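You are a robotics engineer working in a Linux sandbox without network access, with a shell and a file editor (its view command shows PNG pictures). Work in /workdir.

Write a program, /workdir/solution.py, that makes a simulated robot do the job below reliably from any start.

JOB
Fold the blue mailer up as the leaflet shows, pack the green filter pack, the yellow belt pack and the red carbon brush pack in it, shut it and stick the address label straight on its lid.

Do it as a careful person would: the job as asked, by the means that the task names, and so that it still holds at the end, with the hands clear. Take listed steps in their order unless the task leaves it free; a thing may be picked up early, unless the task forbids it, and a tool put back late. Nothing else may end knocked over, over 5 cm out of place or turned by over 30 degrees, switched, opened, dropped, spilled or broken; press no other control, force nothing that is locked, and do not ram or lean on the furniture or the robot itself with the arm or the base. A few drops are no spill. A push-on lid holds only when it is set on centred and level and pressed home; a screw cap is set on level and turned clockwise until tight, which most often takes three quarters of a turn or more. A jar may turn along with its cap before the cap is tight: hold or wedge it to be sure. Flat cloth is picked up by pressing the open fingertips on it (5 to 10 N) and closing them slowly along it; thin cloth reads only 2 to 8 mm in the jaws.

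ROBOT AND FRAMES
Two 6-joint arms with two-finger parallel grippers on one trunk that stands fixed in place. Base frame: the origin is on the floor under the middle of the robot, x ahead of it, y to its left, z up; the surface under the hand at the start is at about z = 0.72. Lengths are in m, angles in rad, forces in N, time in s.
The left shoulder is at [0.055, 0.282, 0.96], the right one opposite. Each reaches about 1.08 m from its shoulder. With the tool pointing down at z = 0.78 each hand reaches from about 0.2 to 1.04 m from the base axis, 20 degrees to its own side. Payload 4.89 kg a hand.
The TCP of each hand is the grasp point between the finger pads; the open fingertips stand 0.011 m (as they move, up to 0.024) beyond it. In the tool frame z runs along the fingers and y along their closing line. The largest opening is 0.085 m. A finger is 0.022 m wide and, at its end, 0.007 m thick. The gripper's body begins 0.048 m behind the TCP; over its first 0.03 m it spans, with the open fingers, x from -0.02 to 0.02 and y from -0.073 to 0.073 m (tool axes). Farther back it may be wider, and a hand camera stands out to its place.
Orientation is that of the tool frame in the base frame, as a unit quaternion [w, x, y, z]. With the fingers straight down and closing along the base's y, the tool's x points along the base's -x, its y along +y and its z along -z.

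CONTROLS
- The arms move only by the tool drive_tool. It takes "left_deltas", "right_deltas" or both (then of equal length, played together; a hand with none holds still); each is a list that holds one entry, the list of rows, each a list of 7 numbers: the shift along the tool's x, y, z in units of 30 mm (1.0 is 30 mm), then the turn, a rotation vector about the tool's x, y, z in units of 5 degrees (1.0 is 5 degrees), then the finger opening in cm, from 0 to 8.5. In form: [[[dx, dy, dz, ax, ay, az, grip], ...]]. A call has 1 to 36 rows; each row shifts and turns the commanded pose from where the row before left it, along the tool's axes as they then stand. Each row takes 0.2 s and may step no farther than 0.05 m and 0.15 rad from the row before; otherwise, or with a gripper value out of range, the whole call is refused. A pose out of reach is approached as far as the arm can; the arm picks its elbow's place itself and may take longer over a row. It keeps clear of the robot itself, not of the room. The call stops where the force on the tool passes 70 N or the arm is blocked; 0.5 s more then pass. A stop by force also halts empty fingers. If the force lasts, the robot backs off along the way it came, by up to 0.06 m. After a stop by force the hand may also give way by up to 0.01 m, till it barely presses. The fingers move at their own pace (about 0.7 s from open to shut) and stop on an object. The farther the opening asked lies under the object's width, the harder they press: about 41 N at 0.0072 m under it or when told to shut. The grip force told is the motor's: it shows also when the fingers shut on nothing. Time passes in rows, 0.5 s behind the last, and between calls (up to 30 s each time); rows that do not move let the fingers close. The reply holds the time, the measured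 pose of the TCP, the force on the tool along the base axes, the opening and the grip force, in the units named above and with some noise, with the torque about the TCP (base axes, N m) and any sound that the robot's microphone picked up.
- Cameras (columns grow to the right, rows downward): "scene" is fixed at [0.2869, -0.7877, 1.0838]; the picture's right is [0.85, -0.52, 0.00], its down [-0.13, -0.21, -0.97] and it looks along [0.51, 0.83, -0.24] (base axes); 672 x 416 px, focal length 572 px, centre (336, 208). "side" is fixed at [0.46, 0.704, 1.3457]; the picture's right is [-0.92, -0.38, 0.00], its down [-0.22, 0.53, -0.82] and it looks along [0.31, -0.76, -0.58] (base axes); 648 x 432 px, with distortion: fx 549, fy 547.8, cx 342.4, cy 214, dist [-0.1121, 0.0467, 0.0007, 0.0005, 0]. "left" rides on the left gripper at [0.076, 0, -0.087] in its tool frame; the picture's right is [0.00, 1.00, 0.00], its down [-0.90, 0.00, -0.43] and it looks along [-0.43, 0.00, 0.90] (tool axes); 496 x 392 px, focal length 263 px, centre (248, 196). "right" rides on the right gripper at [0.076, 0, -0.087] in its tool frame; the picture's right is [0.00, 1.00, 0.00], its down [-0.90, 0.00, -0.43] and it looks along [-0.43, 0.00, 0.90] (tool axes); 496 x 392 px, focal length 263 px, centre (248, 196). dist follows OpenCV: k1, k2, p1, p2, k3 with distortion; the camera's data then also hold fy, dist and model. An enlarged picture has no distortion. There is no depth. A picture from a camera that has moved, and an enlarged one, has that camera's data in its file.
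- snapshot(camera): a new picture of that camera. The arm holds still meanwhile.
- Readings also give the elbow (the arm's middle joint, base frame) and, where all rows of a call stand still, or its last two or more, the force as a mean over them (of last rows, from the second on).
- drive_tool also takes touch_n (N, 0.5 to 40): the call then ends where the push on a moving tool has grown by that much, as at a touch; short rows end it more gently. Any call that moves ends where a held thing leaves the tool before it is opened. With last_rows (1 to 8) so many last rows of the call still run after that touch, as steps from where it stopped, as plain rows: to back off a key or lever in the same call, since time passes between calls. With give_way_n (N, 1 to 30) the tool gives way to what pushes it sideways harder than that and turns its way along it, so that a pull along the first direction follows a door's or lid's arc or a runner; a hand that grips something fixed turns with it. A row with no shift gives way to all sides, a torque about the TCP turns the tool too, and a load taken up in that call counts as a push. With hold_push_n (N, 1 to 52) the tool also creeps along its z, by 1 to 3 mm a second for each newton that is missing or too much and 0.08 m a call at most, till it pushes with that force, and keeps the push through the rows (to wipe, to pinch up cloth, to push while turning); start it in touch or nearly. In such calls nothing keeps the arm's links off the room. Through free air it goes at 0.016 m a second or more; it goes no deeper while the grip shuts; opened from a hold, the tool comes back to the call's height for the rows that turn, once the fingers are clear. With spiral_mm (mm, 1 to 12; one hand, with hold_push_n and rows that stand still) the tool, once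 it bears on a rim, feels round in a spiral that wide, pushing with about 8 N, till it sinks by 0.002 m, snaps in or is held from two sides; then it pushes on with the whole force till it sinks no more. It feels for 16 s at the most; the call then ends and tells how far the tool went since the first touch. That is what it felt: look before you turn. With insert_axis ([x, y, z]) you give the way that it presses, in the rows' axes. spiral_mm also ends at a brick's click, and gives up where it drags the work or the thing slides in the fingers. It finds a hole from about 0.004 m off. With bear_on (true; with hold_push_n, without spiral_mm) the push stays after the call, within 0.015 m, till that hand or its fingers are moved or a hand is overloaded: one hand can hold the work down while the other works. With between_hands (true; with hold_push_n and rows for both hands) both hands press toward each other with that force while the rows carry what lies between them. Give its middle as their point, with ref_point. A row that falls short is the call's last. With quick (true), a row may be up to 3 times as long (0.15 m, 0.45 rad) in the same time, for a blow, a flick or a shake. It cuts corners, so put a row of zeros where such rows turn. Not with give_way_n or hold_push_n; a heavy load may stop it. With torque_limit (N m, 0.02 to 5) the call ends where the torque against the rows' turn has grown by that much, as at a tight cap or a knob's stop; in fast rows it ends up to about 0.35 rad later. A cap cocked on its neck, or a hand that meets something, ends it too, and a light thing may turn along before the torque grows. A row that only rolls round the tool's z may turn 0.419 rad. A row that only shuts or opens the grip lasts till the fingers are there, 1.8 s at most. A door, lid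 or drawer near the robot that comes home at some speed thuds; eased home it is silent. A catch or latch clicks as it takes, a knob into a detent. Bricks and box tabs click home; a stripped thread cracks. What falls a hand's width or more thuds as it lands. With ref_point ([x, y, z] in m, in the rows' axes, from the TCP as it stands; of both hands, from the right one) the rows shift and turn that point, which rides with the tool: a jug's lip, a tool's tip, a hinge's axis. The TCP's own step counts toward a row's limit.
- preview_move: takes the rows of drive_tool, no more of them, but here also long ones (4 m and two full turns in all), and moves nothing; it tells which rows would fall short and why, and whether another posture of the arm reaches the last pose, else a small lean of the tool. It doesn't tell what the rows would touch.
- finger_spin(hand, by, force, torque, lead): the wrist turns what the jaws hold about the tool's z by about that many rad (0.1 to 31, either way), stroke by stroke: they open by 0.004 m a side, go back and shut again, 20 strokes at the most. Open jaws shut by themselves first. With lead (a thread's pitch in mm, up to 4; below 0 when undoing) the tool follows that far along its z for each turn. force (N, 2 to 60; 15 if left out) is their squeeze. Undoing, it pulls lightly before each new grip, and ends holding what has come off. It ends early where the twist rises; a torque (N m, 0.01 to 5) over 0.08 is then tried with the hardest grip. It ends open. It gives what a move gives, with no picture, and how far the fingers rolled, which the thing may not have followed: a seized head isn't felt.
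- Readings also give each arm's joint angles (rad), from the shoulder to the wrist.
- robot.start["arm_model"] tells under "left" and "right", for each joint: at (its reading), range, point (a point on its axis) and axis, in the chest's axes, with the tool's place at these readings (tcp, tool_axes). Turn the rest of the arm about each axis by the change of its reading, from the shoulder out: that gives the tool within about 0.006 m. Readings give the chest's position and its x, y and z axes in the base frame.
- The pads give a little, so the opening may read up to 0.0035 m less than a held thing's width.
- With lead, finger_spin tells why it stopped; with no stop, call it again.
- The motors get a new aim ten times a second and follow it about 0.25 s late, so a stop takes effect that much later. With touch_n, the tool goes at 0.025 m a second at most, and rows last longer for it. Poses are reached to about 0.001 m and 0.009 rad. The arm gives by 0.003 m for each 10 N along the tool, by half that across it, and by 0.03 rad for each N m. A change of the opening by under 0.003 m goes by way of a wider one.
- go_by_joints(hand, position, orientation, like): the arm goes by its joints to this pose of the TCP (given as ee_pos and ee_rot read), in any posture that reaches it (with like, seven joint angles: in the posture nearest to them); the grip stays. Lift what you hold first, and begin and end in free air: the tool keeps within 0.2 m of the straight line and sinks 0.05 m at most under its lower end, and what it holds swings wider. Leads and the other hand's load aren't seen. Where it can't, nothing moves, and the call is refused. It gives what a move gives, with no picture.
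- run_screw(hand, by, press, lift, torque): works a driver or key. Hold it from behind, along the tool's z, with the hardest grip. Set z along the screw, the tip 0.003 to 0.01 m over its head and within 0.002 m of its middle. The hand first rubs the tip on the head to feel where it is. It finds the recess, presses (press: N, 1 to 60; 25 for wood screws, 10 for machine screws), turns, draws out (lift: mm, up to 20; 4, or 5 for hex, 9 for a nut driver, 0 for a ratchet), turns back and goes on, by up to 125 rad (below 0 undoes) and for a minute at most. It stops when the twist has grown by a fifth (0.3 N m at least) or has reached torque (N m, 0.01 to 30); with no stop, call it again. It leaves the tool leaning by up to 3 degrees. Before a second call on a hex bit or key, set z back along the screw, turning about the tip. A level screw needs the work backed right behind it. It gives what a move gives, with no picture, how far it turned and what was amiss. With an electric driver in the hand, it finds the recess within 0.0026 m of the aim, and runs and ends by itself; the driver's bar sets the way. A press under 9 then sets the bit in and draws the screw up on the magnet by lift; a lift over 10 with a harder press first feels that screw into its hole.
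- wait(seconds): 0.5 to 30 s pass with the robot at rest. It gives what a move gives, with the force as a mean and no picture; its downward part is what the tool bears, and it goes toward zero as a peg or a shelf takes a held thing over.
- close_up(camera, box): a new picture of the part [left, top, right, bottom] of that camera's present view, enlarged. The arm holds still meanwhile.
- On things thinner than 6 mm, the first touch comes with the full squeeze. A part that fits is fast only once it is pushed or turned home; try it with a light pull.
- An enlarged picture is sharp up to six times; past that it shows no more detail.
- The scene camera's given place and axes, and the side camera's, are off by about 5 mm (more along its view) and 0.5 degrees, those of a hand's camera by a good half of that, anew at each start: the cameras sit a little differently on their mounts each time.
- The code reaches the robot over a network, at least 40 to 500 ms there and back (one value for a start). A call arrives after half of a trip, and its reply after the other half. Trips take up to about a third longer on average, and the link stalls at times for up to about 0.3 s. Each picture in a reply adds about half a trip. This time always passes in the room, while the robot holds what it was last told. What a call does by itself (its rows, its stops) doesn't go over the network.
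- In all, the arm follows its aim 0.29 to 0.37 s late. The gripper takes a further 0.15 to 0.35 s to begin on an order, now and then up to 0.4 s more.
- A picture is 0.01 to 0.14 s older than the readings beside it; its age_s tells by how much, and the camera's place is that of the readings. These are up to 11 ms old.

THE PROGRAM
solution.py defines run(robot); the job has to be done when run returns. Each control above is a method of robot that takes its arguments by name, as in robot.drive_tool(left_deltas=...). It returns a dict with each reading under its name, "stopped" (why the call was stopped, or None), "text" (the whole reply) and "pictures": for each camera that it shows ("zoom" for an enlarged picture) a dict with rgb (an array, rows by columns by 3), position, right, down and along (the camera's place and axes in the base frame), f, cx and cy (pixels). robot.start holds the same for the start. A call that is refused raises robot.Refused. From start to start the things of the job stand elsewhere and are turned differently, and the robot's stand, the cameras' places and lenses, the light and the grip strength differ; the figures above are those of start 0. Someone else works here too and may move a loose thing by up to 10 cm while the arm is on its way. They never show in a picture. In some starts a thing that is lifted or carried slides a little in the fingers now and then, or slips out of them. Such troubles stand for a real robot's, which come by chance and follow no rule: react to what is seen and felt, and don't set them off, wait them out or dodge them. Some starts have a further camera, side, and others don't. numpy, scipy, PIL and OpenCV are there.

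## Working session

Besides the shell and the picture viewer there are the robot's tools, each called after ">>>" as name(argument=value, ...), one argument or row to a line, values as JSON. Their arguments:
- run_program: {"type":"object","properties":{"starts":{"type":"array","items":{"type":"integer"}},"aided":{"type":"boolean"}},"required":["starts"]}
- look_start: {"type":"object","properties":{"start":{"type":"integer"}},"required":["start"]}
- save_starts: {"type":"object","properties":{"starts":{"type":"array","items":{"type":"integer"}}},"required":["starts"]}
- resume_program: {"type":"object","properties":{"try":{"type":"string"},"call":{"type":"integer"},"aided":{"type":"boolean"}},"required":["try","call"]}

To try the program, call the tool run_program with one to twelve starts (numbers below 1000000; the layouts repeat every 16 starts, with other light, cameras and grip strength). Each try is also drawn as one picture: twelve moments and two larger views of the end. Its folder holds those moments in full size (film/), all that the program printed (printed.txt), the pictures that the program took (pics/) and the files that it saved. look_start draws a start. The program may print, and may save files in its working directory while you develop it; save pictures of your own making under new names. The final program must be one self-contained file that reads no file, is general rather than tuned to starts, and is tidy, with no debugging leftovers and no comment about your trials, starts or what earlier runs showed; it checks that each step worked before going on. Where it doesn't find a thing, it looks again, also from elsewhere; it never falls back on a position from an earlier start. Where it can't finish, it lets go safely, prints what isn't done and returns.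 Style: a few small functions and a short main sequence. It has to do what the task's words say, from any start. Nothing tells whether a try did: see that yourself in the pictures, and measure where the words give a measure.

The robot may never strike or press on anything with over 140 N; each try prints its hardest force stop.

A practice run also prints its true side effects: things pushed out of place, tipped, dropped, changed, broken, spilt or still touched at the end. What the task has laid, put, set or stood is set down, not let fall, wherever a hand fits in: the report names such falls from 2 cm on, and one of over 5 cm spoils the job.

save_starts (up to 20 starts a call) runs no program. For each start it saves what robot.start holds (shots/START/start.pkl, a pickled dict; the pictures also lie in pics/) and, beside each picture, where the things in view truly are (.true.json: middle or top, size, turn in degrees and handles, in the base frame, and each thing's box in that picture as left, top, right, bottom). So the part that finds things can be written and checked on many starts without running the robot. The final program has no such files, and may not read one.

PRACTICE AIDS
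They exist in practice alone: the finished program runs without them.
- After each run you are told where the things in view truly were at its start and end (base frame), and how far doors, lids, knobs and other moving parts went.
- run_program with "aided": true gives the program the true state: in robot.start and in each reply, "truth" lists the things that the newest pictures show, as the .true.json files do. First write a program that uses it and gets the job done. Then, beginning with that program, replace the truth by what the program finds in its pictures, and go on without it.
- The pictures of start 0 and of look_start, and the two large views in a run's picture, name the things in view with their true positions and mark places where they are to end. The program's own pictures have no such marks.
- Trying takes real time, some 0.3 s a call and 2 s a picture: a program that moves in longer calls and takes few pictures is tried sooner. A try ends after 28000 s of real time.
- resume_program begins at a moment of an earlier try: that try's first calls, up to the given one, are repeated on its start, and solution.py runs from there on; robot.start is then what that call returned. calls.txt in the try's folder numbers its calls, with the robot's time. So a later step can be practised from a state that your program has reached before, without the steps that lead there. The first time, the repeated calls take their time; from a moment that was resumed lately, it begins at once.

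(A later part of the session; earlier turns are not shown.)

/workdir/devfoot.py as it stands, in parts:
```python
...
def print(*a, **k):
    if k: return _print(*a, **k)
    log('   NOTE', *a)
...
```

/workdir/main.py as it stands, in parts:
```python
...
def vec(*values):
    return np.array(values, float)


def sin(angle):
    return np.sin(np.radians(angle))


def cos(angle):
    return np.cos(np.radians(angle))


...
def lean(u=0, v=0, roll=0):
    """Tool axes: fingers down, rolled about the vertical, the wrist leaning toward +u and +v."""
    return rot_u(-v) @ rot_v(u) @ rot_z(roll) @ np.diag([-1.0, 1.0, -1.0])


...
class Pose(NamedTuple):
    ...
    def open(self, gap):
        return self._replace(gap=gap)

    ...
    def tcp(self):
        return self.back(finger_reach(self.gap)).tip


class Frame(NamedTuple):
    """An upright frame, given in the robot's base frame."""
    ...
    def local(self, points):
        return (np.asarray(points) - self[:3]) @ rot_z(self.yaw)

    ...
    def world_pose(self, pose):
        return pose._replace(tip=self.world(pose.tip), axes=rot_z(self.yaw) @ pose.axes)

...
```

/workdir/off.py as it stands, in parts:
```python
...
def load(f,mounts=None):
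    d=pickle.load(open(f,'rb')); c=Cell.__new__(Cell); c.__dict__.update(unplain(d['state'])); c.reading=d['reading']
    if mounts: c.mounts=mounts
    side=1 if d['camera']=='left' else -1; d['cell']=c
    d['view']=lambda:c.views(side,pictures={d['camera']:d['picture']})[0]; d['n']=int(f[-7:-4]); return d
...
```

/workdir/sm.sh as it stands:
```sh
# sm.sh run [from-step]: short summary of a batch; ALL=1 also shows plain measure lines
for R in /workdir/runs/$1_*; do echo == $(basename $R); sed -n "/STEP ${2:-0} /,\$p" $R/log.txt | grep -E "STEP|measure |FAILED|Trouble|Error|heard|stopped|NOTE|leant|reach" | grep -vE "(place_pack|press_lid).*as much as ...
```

>>> resume_program(
  try="074_start25",
  call=134,
  aided=true,
)

```text
start 25: the program ran to its end; ended at 353 s after 11 calls; force stops 0; side effects: spares mailer front is still touched; spares mailer right side is still touched; spares mailer right inner is still touched; picture: runs/075_start25/film.png
truly, at the start (base frame, m): blue mailer middle [0.727, -0.053, 0.721], turned -99.0 degrees; green filter pack middle [0.745, 0.25, 0.729], turned 58.0 degrees; blue mailer inside top [0.731, -0.053, 0.723], turned -99.0 degrees; yellow belt pack middle [0.892, 0.246, 0.728], turned -66.0 degrees; red carbon brush pack middle [1.005, 0.091, 0.729], turned -131.0 degrees; address label middle [0.909, -0.394, 0.795], turned -77.0 degrees; blue mailer right front ear middle [0.626, -0.156, 0.721], turned to -0.0 degrees (shut 90.0, open 0.0); blue mailer right inner wall middle [0.696, -0.249, 0.721], turned to 0.0 degrees (shut 90.0, open 0.0); blue mailer right wall top middle [0.701, -0.216, 0.721], turned to 0.0 degrees (shut 90.0, open 0.0); blue mailer right outer wall middle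 [0.707, -0.181, 0.721], turned to -0.0 degrees (shut 90.0, open 0.0); blue mailer left inner wall middle [0.759, 0.144, 0.721], turned to 0.0 degrees (shut 90.0, open 0.0); blue mailer front wall middle [0.644, -0.039, 0.721], turned to -0.0 degrees (shut 90.0, open 0.0); blue mailer left front ear middle [0.664, 0.078, 0.721], turned to -0.0 degrees (shut 90.0, open 0.0); blue mailer right back ear middle [0.791, -0.183, 0.721], turned to 0.0 degrees (shut 90.0, open 0.0); blue mailer left wall top middle [0.754, 0.11, 0.721], turned to 0.0 degrees (shut 90.0, open 0.0); blue mailer left outer wall middle [0.748, 0.076, 0.721], turned to -0.0 degrees (shut 90.0, open 0.0)
truly, at the end (base frame, m): blue mailer middle [0.699, -0.071, 0.721], turned -95.0 degrees; green filter pack middle [0.745, 0.25, 0.729], turned 58.0 degrees; blue mailer inside top [0.703, -0.071, 0.723], turned -95.0 degrees; yellow belt pack middle [0.892, 0.246, 0.728], turned -66.0 degrees; red carbon brush pack middle [1.005, 0.091, 0.729], turned -131.0 degrees; address label middle [0.909, -0.394, 0.795], turned -77.0 degrees; blue mailer right inner wall middle [0.691, -0.162, 0.755], turned to 99.9 degrees (shut 90.0, open 0.0); blue mailer right outer wall middle [0.69, -0.169, 0.753], turned to 89.7 degrees (shut 90.0, open 0.0); blue mailer right wall top middle [0.691, -0.165, 0.785], turned to 80.4 degrees (shut 90.0, open 0.0); blue mailer right front ear middle [0.661, -0.163, 0.752], turned to 89.5 degrees (shut 90.0, open 0.0); blue mailer right back ear middle [0.724, -0.168, 0.754], turned to 89.5 degrees (shut 90.0, open 0.0); blue mailer left front ear middle [0.678, 0.025, 0.752], turned to 94.6 degrees (shut 90.0, open 0.0); blue mailer front wall middle [0.646, -0.066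, 0.753], turned to 90.0 degrees (shut 90.0, open 0.0); blue mailer left back ear middle [0.741, 0.021, 0.754], turned to 88.8 degrees (shut 90.0, open 0.0); blue mailer right lid wing middle [0.754, -0.186, 0.836], turned to 0.7 degrees (shut 90.0, open 0.0); blue mailer left outer wall middle [0.711, 0.059, 0.722], turned to 0.6 degrees (shut 90.0, open 0.0)
truly, parts that move: blue mailer right front ear turns from 90 (shut) to 0 (open) degrees: -0 at the start, -45.1 to 166.8 on the way, 89.5 at the end; blue mailer right inner wall turns from 90 (shut) to 0 (open) degrees: 0 at the start, 0 to 110 on the way, 99.9 at the end; blue mailer right wall top turns from 90 (shut) to 0 (open) degrees: 0 at the start, -0.4 to 85.2 on the way, 80.4 at the end; blue mailer right outer wall turns from 90 (shut) to 0 (open) degrees: -0 at the start, -0 to 90.5 on the way, 89.7 at the end; blue mailer left inner wall turns from 90 (shut) to 0 (open) degrees: 0 at the start, -0.2 to 0 on the way, -0.2 at the end; blue mailer front wall turns from 90 (shut) to 0 (open) degrees: -0 at the start, -0 to 151.4 on the way, 90 at the end; blue mailer left front ear turns from 90 (shut) to 0 (open) degrees: -0 at the start, -45.1 to 167.5 on the way, 94.6 at the end; blue mailer right back ear turns from 90 (shut) to 0 (open) degrees: 0 at the start, -33 to 155.1 on the way, 89.5 at the end
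```

```bash
cd /workdir && sed -E 's/ +/ /g' runs/075_start25/log.txt | cut -c1-200; ls runs/075_start25/pics | grep png | tr '\n' ' '
```

```text
 PEEK start box [-1.7 -1.2] 0.1 B=84 F=90 LBE=89 LFE=95 RBE=89 RFE=89 RI=81 RO=89 RT=85
#2 t=343 run>pinch_side:906 R[ -4.8 -94.8 36.7] F[-0.8 3.9 2.3] g9.3
 PEEK pinched box [-1.8 -0.2] 0.1 B=84 F=90 LBE=89 LFE=95 RBE=90 RFE=90 RI=110 RO=90 RT=70
#4 t=346 <module>>run:1477 R[ -4.6 -95.1 36.1] F[-0.6 2.7 0.1] g9.7
 PEEK light box [-1.8 -0.2] 0.1 B=84 F=90 LBE=89 LFE=95 RBE=90 RFE=90 RI=107 RO=90 RT=73
grip 4.5
#6 t=348 <module>>run:1478 R[ -4.5 -95.1 34.8] F[-1.6 3.1 7.5] g9.7 heard: click, click
 PEEK -5 box [-1.8 -0.2] 0.1 B=84 F=90 LBE=89 LFE=95 RBE=90 RFE=90 RI=100 RO=90 RT=80
#8 t=351 <module>>run:1479 R[ -4.2 -95.2 29.1] F[0.4 2.5 6.5] g9.7
 PEEK -10 box [-1.8 -0.2] 0.1 B=84 F=90 LBE=89 LFE=95 RBE=90 RFE=90 RI=100 RO=90 RT=80
#10 t=353 <module>>run:1480 R[ -3.7 -95. 24.7] F[-0.2 1.8 6.8] g9.7
 PEEK -14 box [-1.8 -0.2] 0.1 B=84 F=90 LBE=89 LFE=95 RBE=90 RFE=90 RI=100 RO=90 RT=80
169_zoom.png 171_zoom.png 173_zoom.png 175_zoom.png 177_zoom.png 179_zoom.png 
```

```bash
cd /workdir; sed -n '/STEP 9 /,/STEP 10 /p' runs/074_start44/log.txt | sed -E 's/ t=[0-9]+//; s/ +/ /g; s/hand out of reach, approached as far as the arm can/OOR/' | grep -vE "locate_pack|look_round" | cut -c1-150 | grep -vE "^#25[2-9]|^#26[01]"
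```

```text
STEP 9 put the packs in (call 175)
#176 packs_inside>travel:968 L[ 4.2 -1.3 169.8] F[ 0.2 0.4 -0.7] g84.9
#180 pick_pack>travel:968 L[-12.8 329.1 99.1] F[-0.2 -0.7 0.6] g55.9
#181 pack_all>pick_pack:1012 L[-12.8 329.3 43.3] F[-0.9 -0.9 0.1] g55.9
#183 pack_all>pick_pack:1016 L[-12.7 329.5 8.1] F[-0.1 -0.4 0.3] g55.9
#184 pack_all>pick_pack:1017 L[-12.3 330. 9.4] F[0.3 0.2 0.2] g36.0
#185 pack_all>pick_pack:1019 L[-13.3 331. 95.5] F[-0.3 -0.2 -0.7] g36.0
#186 place_pack>travel:968 L[ -6.4 -19.9 98.5] F[ 0.5 -0.4 -0.5] g36.0
#188 pack_all>place_pack:1033 L[ 5.1 -19.4 28.3] F[ 0.2 -0. -0.1] g36.0
#189 pack_all>place_pack:1034 L[ 3.5 -19.8 12.5] F[-0.9 -0.4 0.9] g36.0 the left forearm leant on something, up to 5 N stopped in row 7 (left hand): t
#190 pack_all>place_pack:1037 L[ -7.3 -20.1 101.5] F[-0.1 0.2 -0.1] g40.9
#191 packs_inside>travel:968 L[ 2.3 1.6 166.6] F[ 0.5 0.4 -0.2] g85.0
#193 pack_all>shove:1052 L[ 3.3 13.3 34.6] F[-0.5 -0.9 0. ] g0.0
#194 pack_all>shove:1053 L[ 4.7 13.1 8.7] F[-0. 0.4 0.8] g0.0
#195 pack_all>shove:1054 L[ -9.4 13.1 107.8] F[ 0.4 -0.5 0.4] g0.0
#196 packs_inside>travel:968 L[ 1.9 -3. 168.3] F[ 0. -0.1 -0.1] g85.0
#200 pick_pack>travel:968 L[201. 230.7 99.9] F[ 0.2 -0.2 -0.4] g62.5
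#201 pack_all>pick_pack:1012 L[201.4 230.6 42.2] F[-0.3 -0.2 -0.4] g62.5
#203 pack_all>pick_pack:1016 L[200.5 229.8 7.5] F[ 0.1 0. -0.7] g62.5
#204 pack_all>pick_pack:1017 L[200.8 230.5 8.3] F[-0.5 0. -0.9] g41.2
#205 pack_all>pick_pack:1019 L[200.2 230.6 93.9] F[-0.2 0.1 0. ] g41.2
#206 place_pack>travel:968 L[-3.8 24.6 98.2] F[-0. -0.4 -0.4] g41.2
#208 pack_all>place_pack:1033 L[ 3.9 24.3 26.2] F[ 0.1 0.1 -0.3] g41.2
#209 pack_all>place_pack:1034 L[ 2.6 24.8 23.8] F[ 0.7 -0.4 0.2] g41.2 stopped in row 3 (left hand): the force on the tool changed by as much as was a
#210 pack_all>place_pack:1037 L[ -6.5 25.7 112.9] F[-0.1 0.2 0.2] g46.9
#211 packs_inside>travel:968 L[ -0. 0.3 166.7] F[-0.3 1.4 -0.4] g85.0
#213 pack_all>shove:1052 L[ 7.1 -13.2 38.4] F[-0.3 0.9 0.4] g0.1
#214 pack_all>shove:1053 L[ 7.1 -13.7 10.6] F[1.5 1.2 0.5] g0.1
#215 pack_all>shove:1054 L[ -8. -13.4 110.3] F[ 0.7 -0.2 -0.1] g0.1
#216 packs_inside>travel:968 L[ 4.7 -0.5 170.6] F[ 0.4 0.3 -0.2] g85.0
#218 pack_all>shove:1052 L[ 3.2 -18.3 35.2] F[ 0.1 -0.1 -1. ] g0.0
#219 pack_all>shove:1053 L[ 3.8 -19.2 7.8] F[ 0.3 1. -0.4] g0.0
#220 pack_all>shove:1054 L[-11.3 -17.8 106. ] F[0.1 1.2 0. ] g0.0
#221 packs_inside>travel:968 L[ 3. -0.8 166.7] F[-0. -0.5 -0.3] g84.9
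#223 pack_all>shove:1052 L[ 3.7 12.4 36.1] F[-0.1 0.5 0.2] g0.0
#224 pack_all>shove:1053 L[ 3.7 14.4 8. ] F[-0.1 0.6 0.2] g0.0
#225 pack_all>shove:1054 L[-11.5 14.1 107.7] F[ 0.3 0.1 -0.3] g0.0
#226 packs_inside>travel:968 L[ 2.8 1.4 169.4] F[-0.1 -0.7 -0.4] g85.0
#228 pack_all>shove:1052 L[ 2.3 -20.6 37. ] F[ 0. -0.4 -0.8] g0.0
#229 pack_all>shove:1053 L[ 3.8 -19. 7.4] F[-0.5 0.4 -0.5] g0.0
#230 pack_all>shove:1054 L[-11.3 -17.2 105.8] F[-0.4 -0. -0.6] g0.0
#231 packs_inside>travel:968 L[ 3.1 0.2 166.6] F[0.5 0.3 0.5] g85.0
#235 pick_pack>travel:968 L[307.6 316.6 99.8] F[ 0.4 1.2 -0.7] g70.3
#236 pack_all>pick_pack:1012 L[309.3 317.5 44.3] F[-0.6 -0.9 0.7] g70.3
#238 pack_all>pick_pack:1016 L[309.3 316.3 8.6] F[ 0. -0.1 -0.5] g70.3
#239 pack_all>pick_pack:1017 L[308.9 316.5 10.3] F[ 0.1 -0.6 -0.8] g49.8
#240 pack_all>pick_pack:1019 L[309.1 316.8 98.6] F[ 1. -0.2 -0.8] g49.8
#241 place_pack>travel:968 L[-4.1 -4.5 95.7] F[ 0.1 -0.5 -0.7] g49.8
#243 pack_all>place_pack:1033 L[ 2.7 -5.7 30.2] F[ 0.1 0.2 -0.4] g49.8
#244 pack_all>place_pack:1034 L[ 2.8 -5.7 19.8] F[ 0.4 -0.8 -0.3] g49.8
#245 pack_all>place_pack:1037 L[ -6.2 -5.5 109.4] F[-0.5 -0.1 0.1] g54.8
#246 packs_inside>travel:968 L[ 3.6 -3. 169.3] F[0.1 0.1 0.2] g85.0
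#248 clear_lid_way>grip_wall:731 R[-52.7 -53. 34. ] F[ 1.1 0.6 -0.4] g2.8
#249 rake>travel:968 L[ -3.2 -22.3 109.2] F[ 3.5 17.6 6.1] g0.0 R[-53.2 -57. 36. ] F[ -2.3 -17. 0.7] g2.8 left OOR: row 15 (row 15: the arm would meet
#250 rake>travel:968 L[ -3.2 -22.3 108.9] F[ 1.7 17.4 5.2] g0.0 R[-53.2 -57.1 35.9] F[ -2.9 -17.3 0.6] g2.8 left OOR: row 1 (row 1: the arm would meet
#251 clear_lid_way>rake:990 L[ -3.2 -22.3 108.9] F[ 3. 18. 6.4] g0.0 R[-53.2 -57.1 35.9] F[ -2.5 -17.7 -0.7] g2.8 left OOR: row 1 (row 1: the arm woul
#262 clear_lid_way>rake:990 L[ -3.2 -22.3 108.8] F[ 2.5 17.4 5.5] g0.0 R[-53.2 -57.1 35.8] F[ -1.6 -16.9 -0.1] g2.8 left OOR: row 1 (row 1: the arm wo
 NOTE Trouble: a move was stopped again and again
#263 attempt>let_go:1319 L[ -2.7 -23.2 132. ] F[ 0.2 -1.3 -0.7] g30.0 R[-53.1 -54.8 35.2] F[-0.2 4.3 5. ] g2.8 left OOR: row 8 (row 8: the arm would m
#264 attempt>let_go:1319 R[-54. -60.9 112.7] F[-0.8 -0.3 0.2] g33.0 stopped in row 12 (left hand): the force on the tool passed its limit at 70 N (the
#271 measure>measure:606 L[-40.3 186.2 255.7] F[ 0.2 -0.4 0. ] g85.0 R[ -40.1 -184.4 255.4] F[ 1. -0.4 -0.3] g85.0
 measure 0.89 moved [ 1.2 -17.9] -0.6 z 719.9 ERR [-0.9 0.3] 0.6 F=90/90 B=91/91 | 
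#272 packs_inside>travel:968 L[ 4.3 2. 172.6] F[0.1 0.8 0. ] g85.0
#274 clear_lid_way>grip_wall:731 R[-53.6 -48.9 32.9] F[-0.4 -0.6 0. ] g2.7
#275 rake>travel:968 L[ 5. 42.9 99.9] F[-0.9 -0.2 -0.6] g0.0
#276 clear_lid_way>rake:990 L[ 5. 47.4 34.6] F[ 0.1 0.2 -0.1] g0.0
#277 clear_lid_way>rake:991 L[ 3.8 48.6 22. ] F[ 0.1 -0.3 -0.2] g0.0 stopped in row 6 (left hand): the force on the tool changed by as much as was ask
#278 clear_lid_way>rake:993 L[ 3.1 39.2 95.9] F[ 0. 0. -0.6] g0.0
#279 clear_lid_way>release_wall:737 R[-53.1 -68.6 103.5] F[-0.2 0.1 0.2] g35.1
#280 pack_all>clear_lid_way:1066 R[ -40.2 -183.5 253.8] F[-0.8 -0.1 -0.8] g85.0
#281 packs_inside>travel:968 L[ 1.2 2.2 168. ] F[-0.5 -0.4 -0.2] g85.0
#283 clear_lid_way>grip_wall:731 R[-53.4 -48.7 32.2] F[ 0.6 -1. 0.5] g2.9
#284 rake>travel:968 L[ 8.5 46.9 105.1] F[ 1.2 -0.7 0.1] g0.0
#285 clear_lid_way>rake:990 L[ 5.1 46.5 34.3] F[-0.6 -0. 0.3] g0.0
#286 clear_lid_way>rake:991 L[ 3.7 46.7 21.9] F[0.2 0.3 1.1] g0.0 stopped in row 6 (left hand): the force on the tool changed by as much as was asked;
#287 clear_lid_way>rake:993 L[ 3.5 39.5 96. ] F[-0.8 0.5 -0.1] g0.0
#288 clear_lid_way>release_wall:737 R[-53.9 -65.6 102.4] F[ 0. -0.4 0.6] g35.0
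#289 pack_all>clear_lid_way:1066 R[ -39. -183. 254.2] F[-0.1 0.5 0.2] g85.0
#290 packs_inside>travel:968 L[ 1.3 -1.8 167.9] F[ 0.4 0.3 -0.1] g85.0
#292 clear_lid_way>grip_wall:731 R[-53.8 -48.8 32.6] F[ 0.1 0.3 -0.4] g2.9
#293 rake>travel:968 L[ 5.8 48. 102.7] F[-0.2 0.8 0.3] g0.0
#294 clear_lid_way>rake:990 L[ 3. 48.1 34.9] F[ 0.5 -0.2 -0.5] g0.0
#295 clear_lid_way>rake:991 L[ 5.3 46.9 21.8] F[-0.6 -0.1 0.7] g0.0 stopped in row 6 (left hand): the force on the tool changed by as much as was aske
#296 clear_lid_way>rake:993 L[ 6.5 40. 94.9] F[-1.9 -0.5 0.3] g0.0
#297 clear_lid_way>release_wall:737 R[-52.3 -68. 102.8] F[-0.9 0.8 -0.1] g34.8
#298 pack_all>clear_lid_way:1066 R[ -37.8 -182.9 253.6] F[ 0.5 0.1 -0.2] g85.0
#299 packs_inside>travel:968 L[ 3.3 2. 168.6] F[-1.4 0.2 0. ] g85.0
#301 clear_lid_way>grip_wall:731 R[-53.8 -50. 31.8] F[-1.1 0.2 0.5] g2.7
#302 rake>travel:968 L[ 3.2 46. 102.8] F[ 0.1 -0.3 -0.9] g0.0
#303 clear_lid_way>rake:990 L[ 4.8 45.5 33.7] F[1. 0.4 0.4] g0.0
#304 clear_lid_way>rake:991 L[ 4.6 45.4 21.9] F[-0.9 -1.2 1.7] g0.0 stopped in row 6 (left hand): the force on the tool changed by as much as was aske
#305 clear_lid_way>rake:993 L[ 3.9 40.1 97.1] F[-1.3 0.8 0.4] g0.0
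#306 clear_lid_way>release_wall:737 R[-51.2 -67.3 103.2] F[-0.4 -0.7 -0.8] g34.5
#307 pack_all>clear_lid_way:1066 R[ -38.1 -184.7 254.4] F[ 0.3 0.8 -0.2] g85.0
#308 packs_inside>travel:968 L[ 0.7 2.7 166.3] F[-1. 0.4 0.2] g85.0
#316 measure>measure:606 L[-41.4 185.5 253.1] F[ 0.3 -0.5 -0.9] g85.0 R[ -39.4 -184.3 253.2] F[-0.1 -0.3 0.6] g85.0
 measure 0.89 moved [-0.5 -1.2] 0.3 z 719.9 ERR [-1. 0.7] 0.3 F=91/90 B=91/-99 | 
 real 1233
STEP 10 fold the left wing (call 316)
```

```bash
cd /workdir && cat off.py; python3 - <<'E'
import pickle,glob,numpy as np
for f in sorted(glob.glob('runs/074_start44/snap_*.pkl')):
    d=pickle.load(open(f,'rb'))
    if 'packs_inside' in d['tag']:
        b=d['state']['box'][1]; yaw=np.radians(b[3]); R=np.array([[np.cos(yaw),np.sin(yaw)],[-np.sin(yaw),np.cos(yaw)]])
        print(f[-7:-4],[(t['name'][:3],np.round(R@(np.array(t['centre'][:2])*1000-b[:2]),0).tolist(),round(t['centre'][2]*1000-720),round((t['yaw']-b[3]+90)%180-90)) for t in d['truth'] if 'pack' in t['name'] or t['name']=='blue mailer'])
E
```

```text
"""offline access to snapshots: views(run_dir) -> list of (n, tag, View, snap)"""
import sys, pickle, glob, os, time, numpy as np
exec(open('/workdir/main.py').read())
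src=open('/workdir/devfoot.py').read(); exec(src[src.index('def short'):src.index('class Spy')]); exec(src[src.index('def state'):src.index('def run')])
exec(open('/workdir/extra.py').read().split('_measure=')[0])
np.set_printoptions(precision=1, suppress=True, linewidth=200)
def load(f,mounts=None):
    d=pickle.load(open(f,'rb')); c=Cell.__new__(Cell); c.__dict__.update(unplain(d['state'])); c.reading=d['reading']
    if mounts: c.mounts=mounts
    side=1 if d['camera']=='left' else -1; d['cell']=c
    d['view']=lambda:c.views(side,pictures={d['camera']:d['picture']})[0]; d['n']=int(f[-7:-4]); return d
def snaps(run,mounts=None): return [load(f,mounts) for f in sorted(glob.glob(f'/workdir/runs/{run}/snap_*.pkl'))]
def pairs(S,key='measure'): return [(a,b) for a,b in zip(S,S[1:]) if b['n']==a['n']+1 and key in a['tag'] and a['camera']=='left' and b['camera']=='right']
class Tr:
    def __init__(s,*ds):
        s.n=0; s.T={t['name']:{**t,'n':0} for d in ds for t in d['truth'] or []}
def overlay(view,faces,col=(255,255,0)):
    im=(view.rgb*255).astype('u1').copy(); im[view.seen==0]//=2
    P=view.project(view.outline(faces)@np.vstack(faces))
    for p in P: cv2.circle(im,(int(p[0]),int(p[1])),1,col,-1)
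    return im
def sheet(ims,cols,scale=1,out='/tmp/m.png'):
    ims=[cv2.resize(i,None,fx=scale,fy=scale,interpolation=cv2.INTER_AREA) for i in ims]; ims+=[ims[0]*0]*(-len(ims)%cols)
    cv2.imwrite(out,np.vstack([np.hstack(ims[i:i+cols]) for i in range(0,len(ims),cols)])[...,::-1])
177 [('blu', [-1.0, 0.0], 1, -90), ('gre', [308.0, 319.0], 9, -70), ('yel', [200.0, 231.0], 8, 77), ('red', [-15.0, 330.0], 9, 25)]
192 [('blu', [-1.0, 0.0], 1, -90), ('gre', [308.0, 319.0], 9, -70), ('yel', [200.0, 231.0], 8, 77), ('red', [5.0, -20.0], 12, 0)]
197 [('blu', [-4.0, -22.0], 1, -90), ('gre', [308.0, 319.0], 9, -70), ('yel', [200.0, 231.0], 8, 77), ('red', [1.0, -62.0], 12, -1)]
212 [('blu', [-5.0, -17.0], 1, -90), ('gre', [308.0, 319.0], 9, -70), ('yel', [2.0, 26.0], 11, 0), ('red', [0.0, -59.0], 12, -1)]
217 [('blu', [-6.0, -10.0], 1, -90), ('gre', [308.0, 319.0], 9, -70), ('yel', [2.0, 58.0], 11, 0), ('red', [0.0, -52.0], 12, -1)]
222 [('blu', [-7.0, -17.0], 1, 89), ('gre', [308.0, 319.0], 9, -70), ('yel', [1.0, 51.0], 11, -1), ('red', [-2.0, -61.0], 12, -1)]
227 [('blu', [-6.0, -8.0], 1, 89), ('gre', [308.0, 319.0], 9, -70), ('yel', [1.0, 59.0], 11, -1), ('red', [-1.0, -53.0], 12, -1)]
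232 [('blu', [-9.0, -15.0], 1, 89), ('gre', [308.0, 319.0], 9, -70), ('yel', [-2.0, 53.0], 11, -1), ('red', [-4.0, -61.0], 12, -1)]
247 [('blu', [-9.0, -15.0], 1, 89), ('gre', [0.0, -6.0], 12, 0), ('yel', [-2.0, 53.0], 11, -1), ('red', [-3.0, -64.0], 12, 0)]
273 [('blu', [-1.0, 0.0], 1, -89), ('gre', [9.0, 17.0], 12, 3), ('yel', [4.0, 68.0], 11, 1), ('red', [6.0, -52.0], 12, 7)]
282 [('blu', [-0.0, -0.0], 1, -89), ('gre', [8.0, 11.0], 12, 6), ('yel', [4.0, 66.0], 11, 1), ('red', [6.0, -52.0], 12, 7)]
291 [('blu', [-0.0, -0.0], 1, -89), ('gre', [8.0, 10.0], 12, 5), ('yel', [4.0, 66.0], 11, 1), ('red', [6.0, -52.0], 12, 8)]
300 [('blu', [-0.0, -0.0], 1, -89), ('gre', [7.0, 9.0], 12, 5), ('yel', [3.0, 63.0], 11, 1), ('red', [6.0, -52.0], 12, 7)]
309 [('blu', [-2.0, -0.0], 1, -89), ('gre', [7.0, 9.0], 12, 5), ('yel', [3.0, 61.0], 11, 1), ('red', [6.0, -52.0], 12, 8)]
```

```bash
cd /workdir && cat kin.py | head -70; cat dry.py; grep -h "leant" runs/06[6-9]_*/log.txt runs/07*/log.txt | sed -E 's/^#[0-9]+ t=[0-9]+ //; s/ (L|R)\[.*(the \w+ \w+ leant[^N]*N).*/ \2/' | sort | uniq -c; grep -l "leant" runs/06[6-9]_*/log.txt runs/07*/log.txt
```

```text
import numpy as np, pickle
from scipy.spatial.transform import Rotation as Rot
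from scipy.optimize import least_squares
AM=pickle.load(open('/workdir/shots/0/start.pkl','rb'))['arm_model']
J=[0,1,3,4,5,6]
def fk(h,q,full=False):
    m=AM[h]; R=np.eye(3); t=np.zeros(3); pts=[]
    for k,j in enumerate(J):
        a=np.array(m['axis'][j]); a/=np.linalg.norm(a); p=np.array(m['point'][j])
        pts.append(R@p+t+[0,0,.96])
        Rj=Rot.from_rotvec(a*(q[k]-m['at'][j])).as_matrix()
        t=R@(p-Rj@p)+t; R=R@Rj
    P=R@np.array(m['tcp'])+t+[0,0,.96]; Rt=R@np.array(m['tool_axes']).T
    return (P,Rt,pts) if full else (P,Rt)
def ik(h,P,R,q0=None):
    m=AM[h]; q0=np.array([m['at'][j] for j in J]) if q0 is None else q0
    lo=[m['range'][j][0] for j in J]; hi=[m['range'][j][1] for j in J]
    def f(q):
        p,r=fk(h,q); return np.r_[p-P,0.3*Rot.from_matrix(r@R.T).as_rotvec()]
    s=least_squares(f,np.clip(q0,np.array(lo)+1e-4,np.array(hi)-1e-4),bounds=(lo,hi)); return s.x,np.linalg.norm(s.fun)
"""offline: planner + reach/joint check with the true layouts"""
import sys, pickle, numpy as np
exec(open('/workdir/main.py').read())
import kin, lay
np.set_printoptions(precision=0, suppress=True, linewidth=200)
import json, glob
def truth(s):
    th,O,R=lay.layout(s); F=lambda n,dz,dy=0:Frame(*(np.array(th[n]['centre'][:2])*1000),dz,wrap(th[n]['yaw']+dy))
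    return F('blue mailer',720,90),F('address label',795,90),{n.split()[0]:F(n,720) for n in ('green filter pack','red carbon brush pack','yellow belt pack')}
class Fake:
    Refused=Exception
    def __init__(s,n):
        s.start=pickle.load(open(f'/workdir/shots/{n}/start.pkl','rb')); s.st=dict(s.start); s.st['text']=''; s.rows=0; s.issues={}
        s.q={h:np.array(s.st[h+'_joint angles'])[kin.J] for h in ('left','right')}; s.step=''; s.near={}
    def drive_tool(s,**k):
        for h in ('left','right'):
            if h+'_deltas' not in k: continue
            p=np.array(s.st[h+'_ee_pos']); R=Rotation.from_quat(np.roll(s.st[h+'_ee_rot'],-1)).as_matrix(); rows=k[h+'_deltas'][0]
            for i,r in enumerate(rows):
                assert np.linalg.norm(r[:3])*30<=50 and np.linalg.norm(r[3:6])*5<=8.59 and 0<=r[6]<=8.5,r
                p=p+R@np.array(r[:3])*.03; R=R@Rotation.from_rotvec(np.radians(np.array(r[3:6])*5)).as_matrix()
                if i%3==2 or i==len(rows)-1:
                    q,e=kin.ik(h,p,R,s.q[h]); m=kin.AM[h]['range']; s.q[h]=q
                    s.gaps(); mar=[min(q[a]-m[j][0],m[j][1]-q[a]) for a,j in enumerate(kin.J)]
                    if e>0.002 and len(sys.argv)==-2: print(s.step,h,p*1000,R[:,2]*100,round(e*1000))
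                    if e>0.002: s.issues[s.step,h[0],f'j{np.argmin(mar)}']=max(round(e*1000),s.issues.get((s.step,h[0],f'j{np.argmin(mar)}'),0))
                    elif abs(np.sin(q[4]))<0.25: s.issues[s.step,h[0],'sing']=min(round(abs(np.degrees(np.arcsin(np.sin(q[4]))))),s.issues.get((s.step,h[0],'sing'),99))
            s.st[h+'_ee_pos']=p; s.st[h+'_ee_rot']=np.roll(Rotation.from_matrix(R).as_quat(),1); g=r[6]*10
            s.st[h+'_finger_gap']=(g+9 if g in(41,27,33) else max(g,2))/1000
        s.gaps()
        s.rows+=len(rows)+3; s.st['stopped']=None; return dict(s.st)
    def gaps(s):
        C={}
        for h in ('left','right'):
            P,R,pts=kin.fk(h,s.q[h],True); pts=pts+[P-R[:,2]*0.1]; C[h]=np.vstack([np.linspace(a,b,12) for a,b in zip(pts[1:],pts[2:])])
        d=np.linalg.norm(C['left'][:,None]-C['right'][None],axis=2).min()*1000
        s.near[s.step]=min(s.near.get(s.step,999),d)
        for h in C: b=np.hypot(*C[h][24:,:2].T).min()*1000; s.near[s.step,'body']=min(s.near.get((s.step,'body'),999),b)
def go(n,full=True):
    global calibrate,measure,find_pack,find_label,rake,refine,check_pinch,packs_inside,label_on_lid,sample,holds,press_lid
    f=Fake(n); c=Cell(f); c.box,c.label,c.packs=truth(n); packs=dict(c.packs); label=c.label
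    tabs=pickle.load(open('/workdir/tables.pkl','rb')); c.table=Frame(*tabs[n]); Cell.views=lambda s,*a,**k:[type('V',(),dict(mask=lambda s,c:[0],project=lambda s,p:0))()]*len(a)
    def measure(cell,e=None): look_round(cell,0,cell.box); cell.angles.update(e or {}); cell.box=cell.box._replace(z=720)
    calibrate=lambda *a:0; find_pack=lambda v,col,z,a:c.packs[col] or packs[col]; find_label=lambda *a:None if sys._getframe(1).f_lineno>peel_label.__code__.co_firstlineno+12 else label; refine=lambda *a:(0,1); check_pinch=lambda *a:0; sample=lambda *a:np.ones(1); label_on_lid=lambda c:c.box.shifted(0,-18,66); holds=lambda *a:True
    Cell.gap=lambda s,side:9 if sys._getframe(1).f_code.co_name=='pinch_side' else float(1000*s.reading[HAND[side]+'_finger_gap'])
    g=workplace(c); way=glide(c.box,g,10)
    feeder=c.label.world([(u,v,0) for u in span(-35,107,15) for v in span(-60,60,15)]); P=np.vstack([p.world(flat_face(*PACKS[k][:2])) for k,p in c.packs.items()])
    o=f'{n} goal {np.array(g)[[0,1,3]]} shift {c.table.local(g[:3])[:2]-c.table.local(c.box[:3])[:2]} turn {g.yaw-c.box.yaw:.0f} clear {np.array([min(clearance(x,BLANK,feeder) for x in way),clearance(g,ELBOWROOM,feeder),min(clearance(x,BLANK,P) for x in way),clearance(g,BLANK,P)])}'
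    if full:
        for w in (0,1,2): f.step=0; look_round(c,w,c.box._replace(yaw=c.table.yaw))
        for i,(name,step,e) in list(enumerate(JOB))[1:]: 
            f.step=i
            if i==9:
                for col in sorted(PACKS,key=lambda k:c.packs[k].x): pick_pack(c,col); place_pack(c,col,0,8)
            else: step(c)
            e is None or measure(c,e)
            if i==6: c.angles['back']=75
        o+=' near '+' '.join(f'{k}:{v:.0f}' for k,v in f.near.items() if v<(290 if isinstance(k,tuple) else 200))
        o+=f' t={f.rows*.2:.0f} raked {[k for k in packs if np.hypot(*np.subtract(packs[k][:2],c.packs[k][:2]))>5]} '+' '.join(f'{a}{b}-{d}:{v}' for (a,b,d),v in f.issues.items())
    return o
if __name__=='__main__':
    from multiprocessing import Pool
    print(*Pool(2).map(go,[int(a) for a in sys.argv[1:]] or range(16)),sep='\n')
      1 pack_all>place_pack:1034 the left forearm leant on something, up to 15 N
      1 pack_all>place_pack:1034 the left forearm leant on something, up to 18 N
      1 pack_all>place_pack:1034 the left forearm leant on something, up to 5 N
      1 pack_all>place_pack:1034 the left forearm leant on something, up to 9 N
      1 pack_all>place_pack:1037 the left forearm leant on something, up to 13 N
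      1 pack_all>shove:1054 the left forearm leant on something, up to 7 N
runs/074_start27/log.txt
runs/074_start44/log.txt
```

```bash
cd /workdir && python3 - <<'E'
exec(open('main.py').read()); import kin
np.set_printoptions(precision=0, suppress=True)
for box in (Frame(580,-212,720,39),Frame(540,-300,720,40),Frame(750,19,720,-2),Frame(699,-71,720,-5)):
  for ln,v,z in ((-10,-20,12),(-14,-20,12)):
    p=box.world_pose(Pose(vec(3,v,z),lean(ln),27)); q,e=kin.ik('left',p.tcp()/1000,p.axes)
    print(np.array(box),ln,round(e*1000),*[box.local(x*1000) for x in kin.fk('left',q,True)[2][2:]])
E
```

```text
[ 580 -212  720   39] -10 0 [ 30. 445. 440.] [ 71.  94. 271.] [-55.  79. 271.] [-26. -20. 175.]
[ 580 -212  720   39] -14 0 [ 22. 443. 437.] [ 56.  92. 267.] [-71.  79. 267.] [-37. -20. 172.]
[ 540 -300  720   40] -10 0 [ 86. 458. 376.] [ 84.  79. 273.] [-43.  80. 273.] [-26. -20. 175.]
[ 540 -300  720   40] -14 0 [ 78. 456. 370.] [ 68.  77. 270.] [-59.  80. 270.] [-37. -20. 172.]
[750  19 720  -2] -10 0 [-385.  247.  489.] [-90. 134. 257.] [-135.   15.  257.] [-26. -20. 175.]
[750  19 720  -2] -14 0 [-389.  245.  494.] [-105.  134.  247.] [-152.   16.  247.] [-37. -20. 172.]
[699 -71 720  -5] -10 0 [-367.  276.  482.] [-77. 137. 258.] [-132.   23.  258.] [-26. -20. 175.]
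[699 -71 720  -5] -14 0 [-372.  274.  486.] [-93. 137. 248.] [-149.   23.  248.] [-37. -20. 172.]
```

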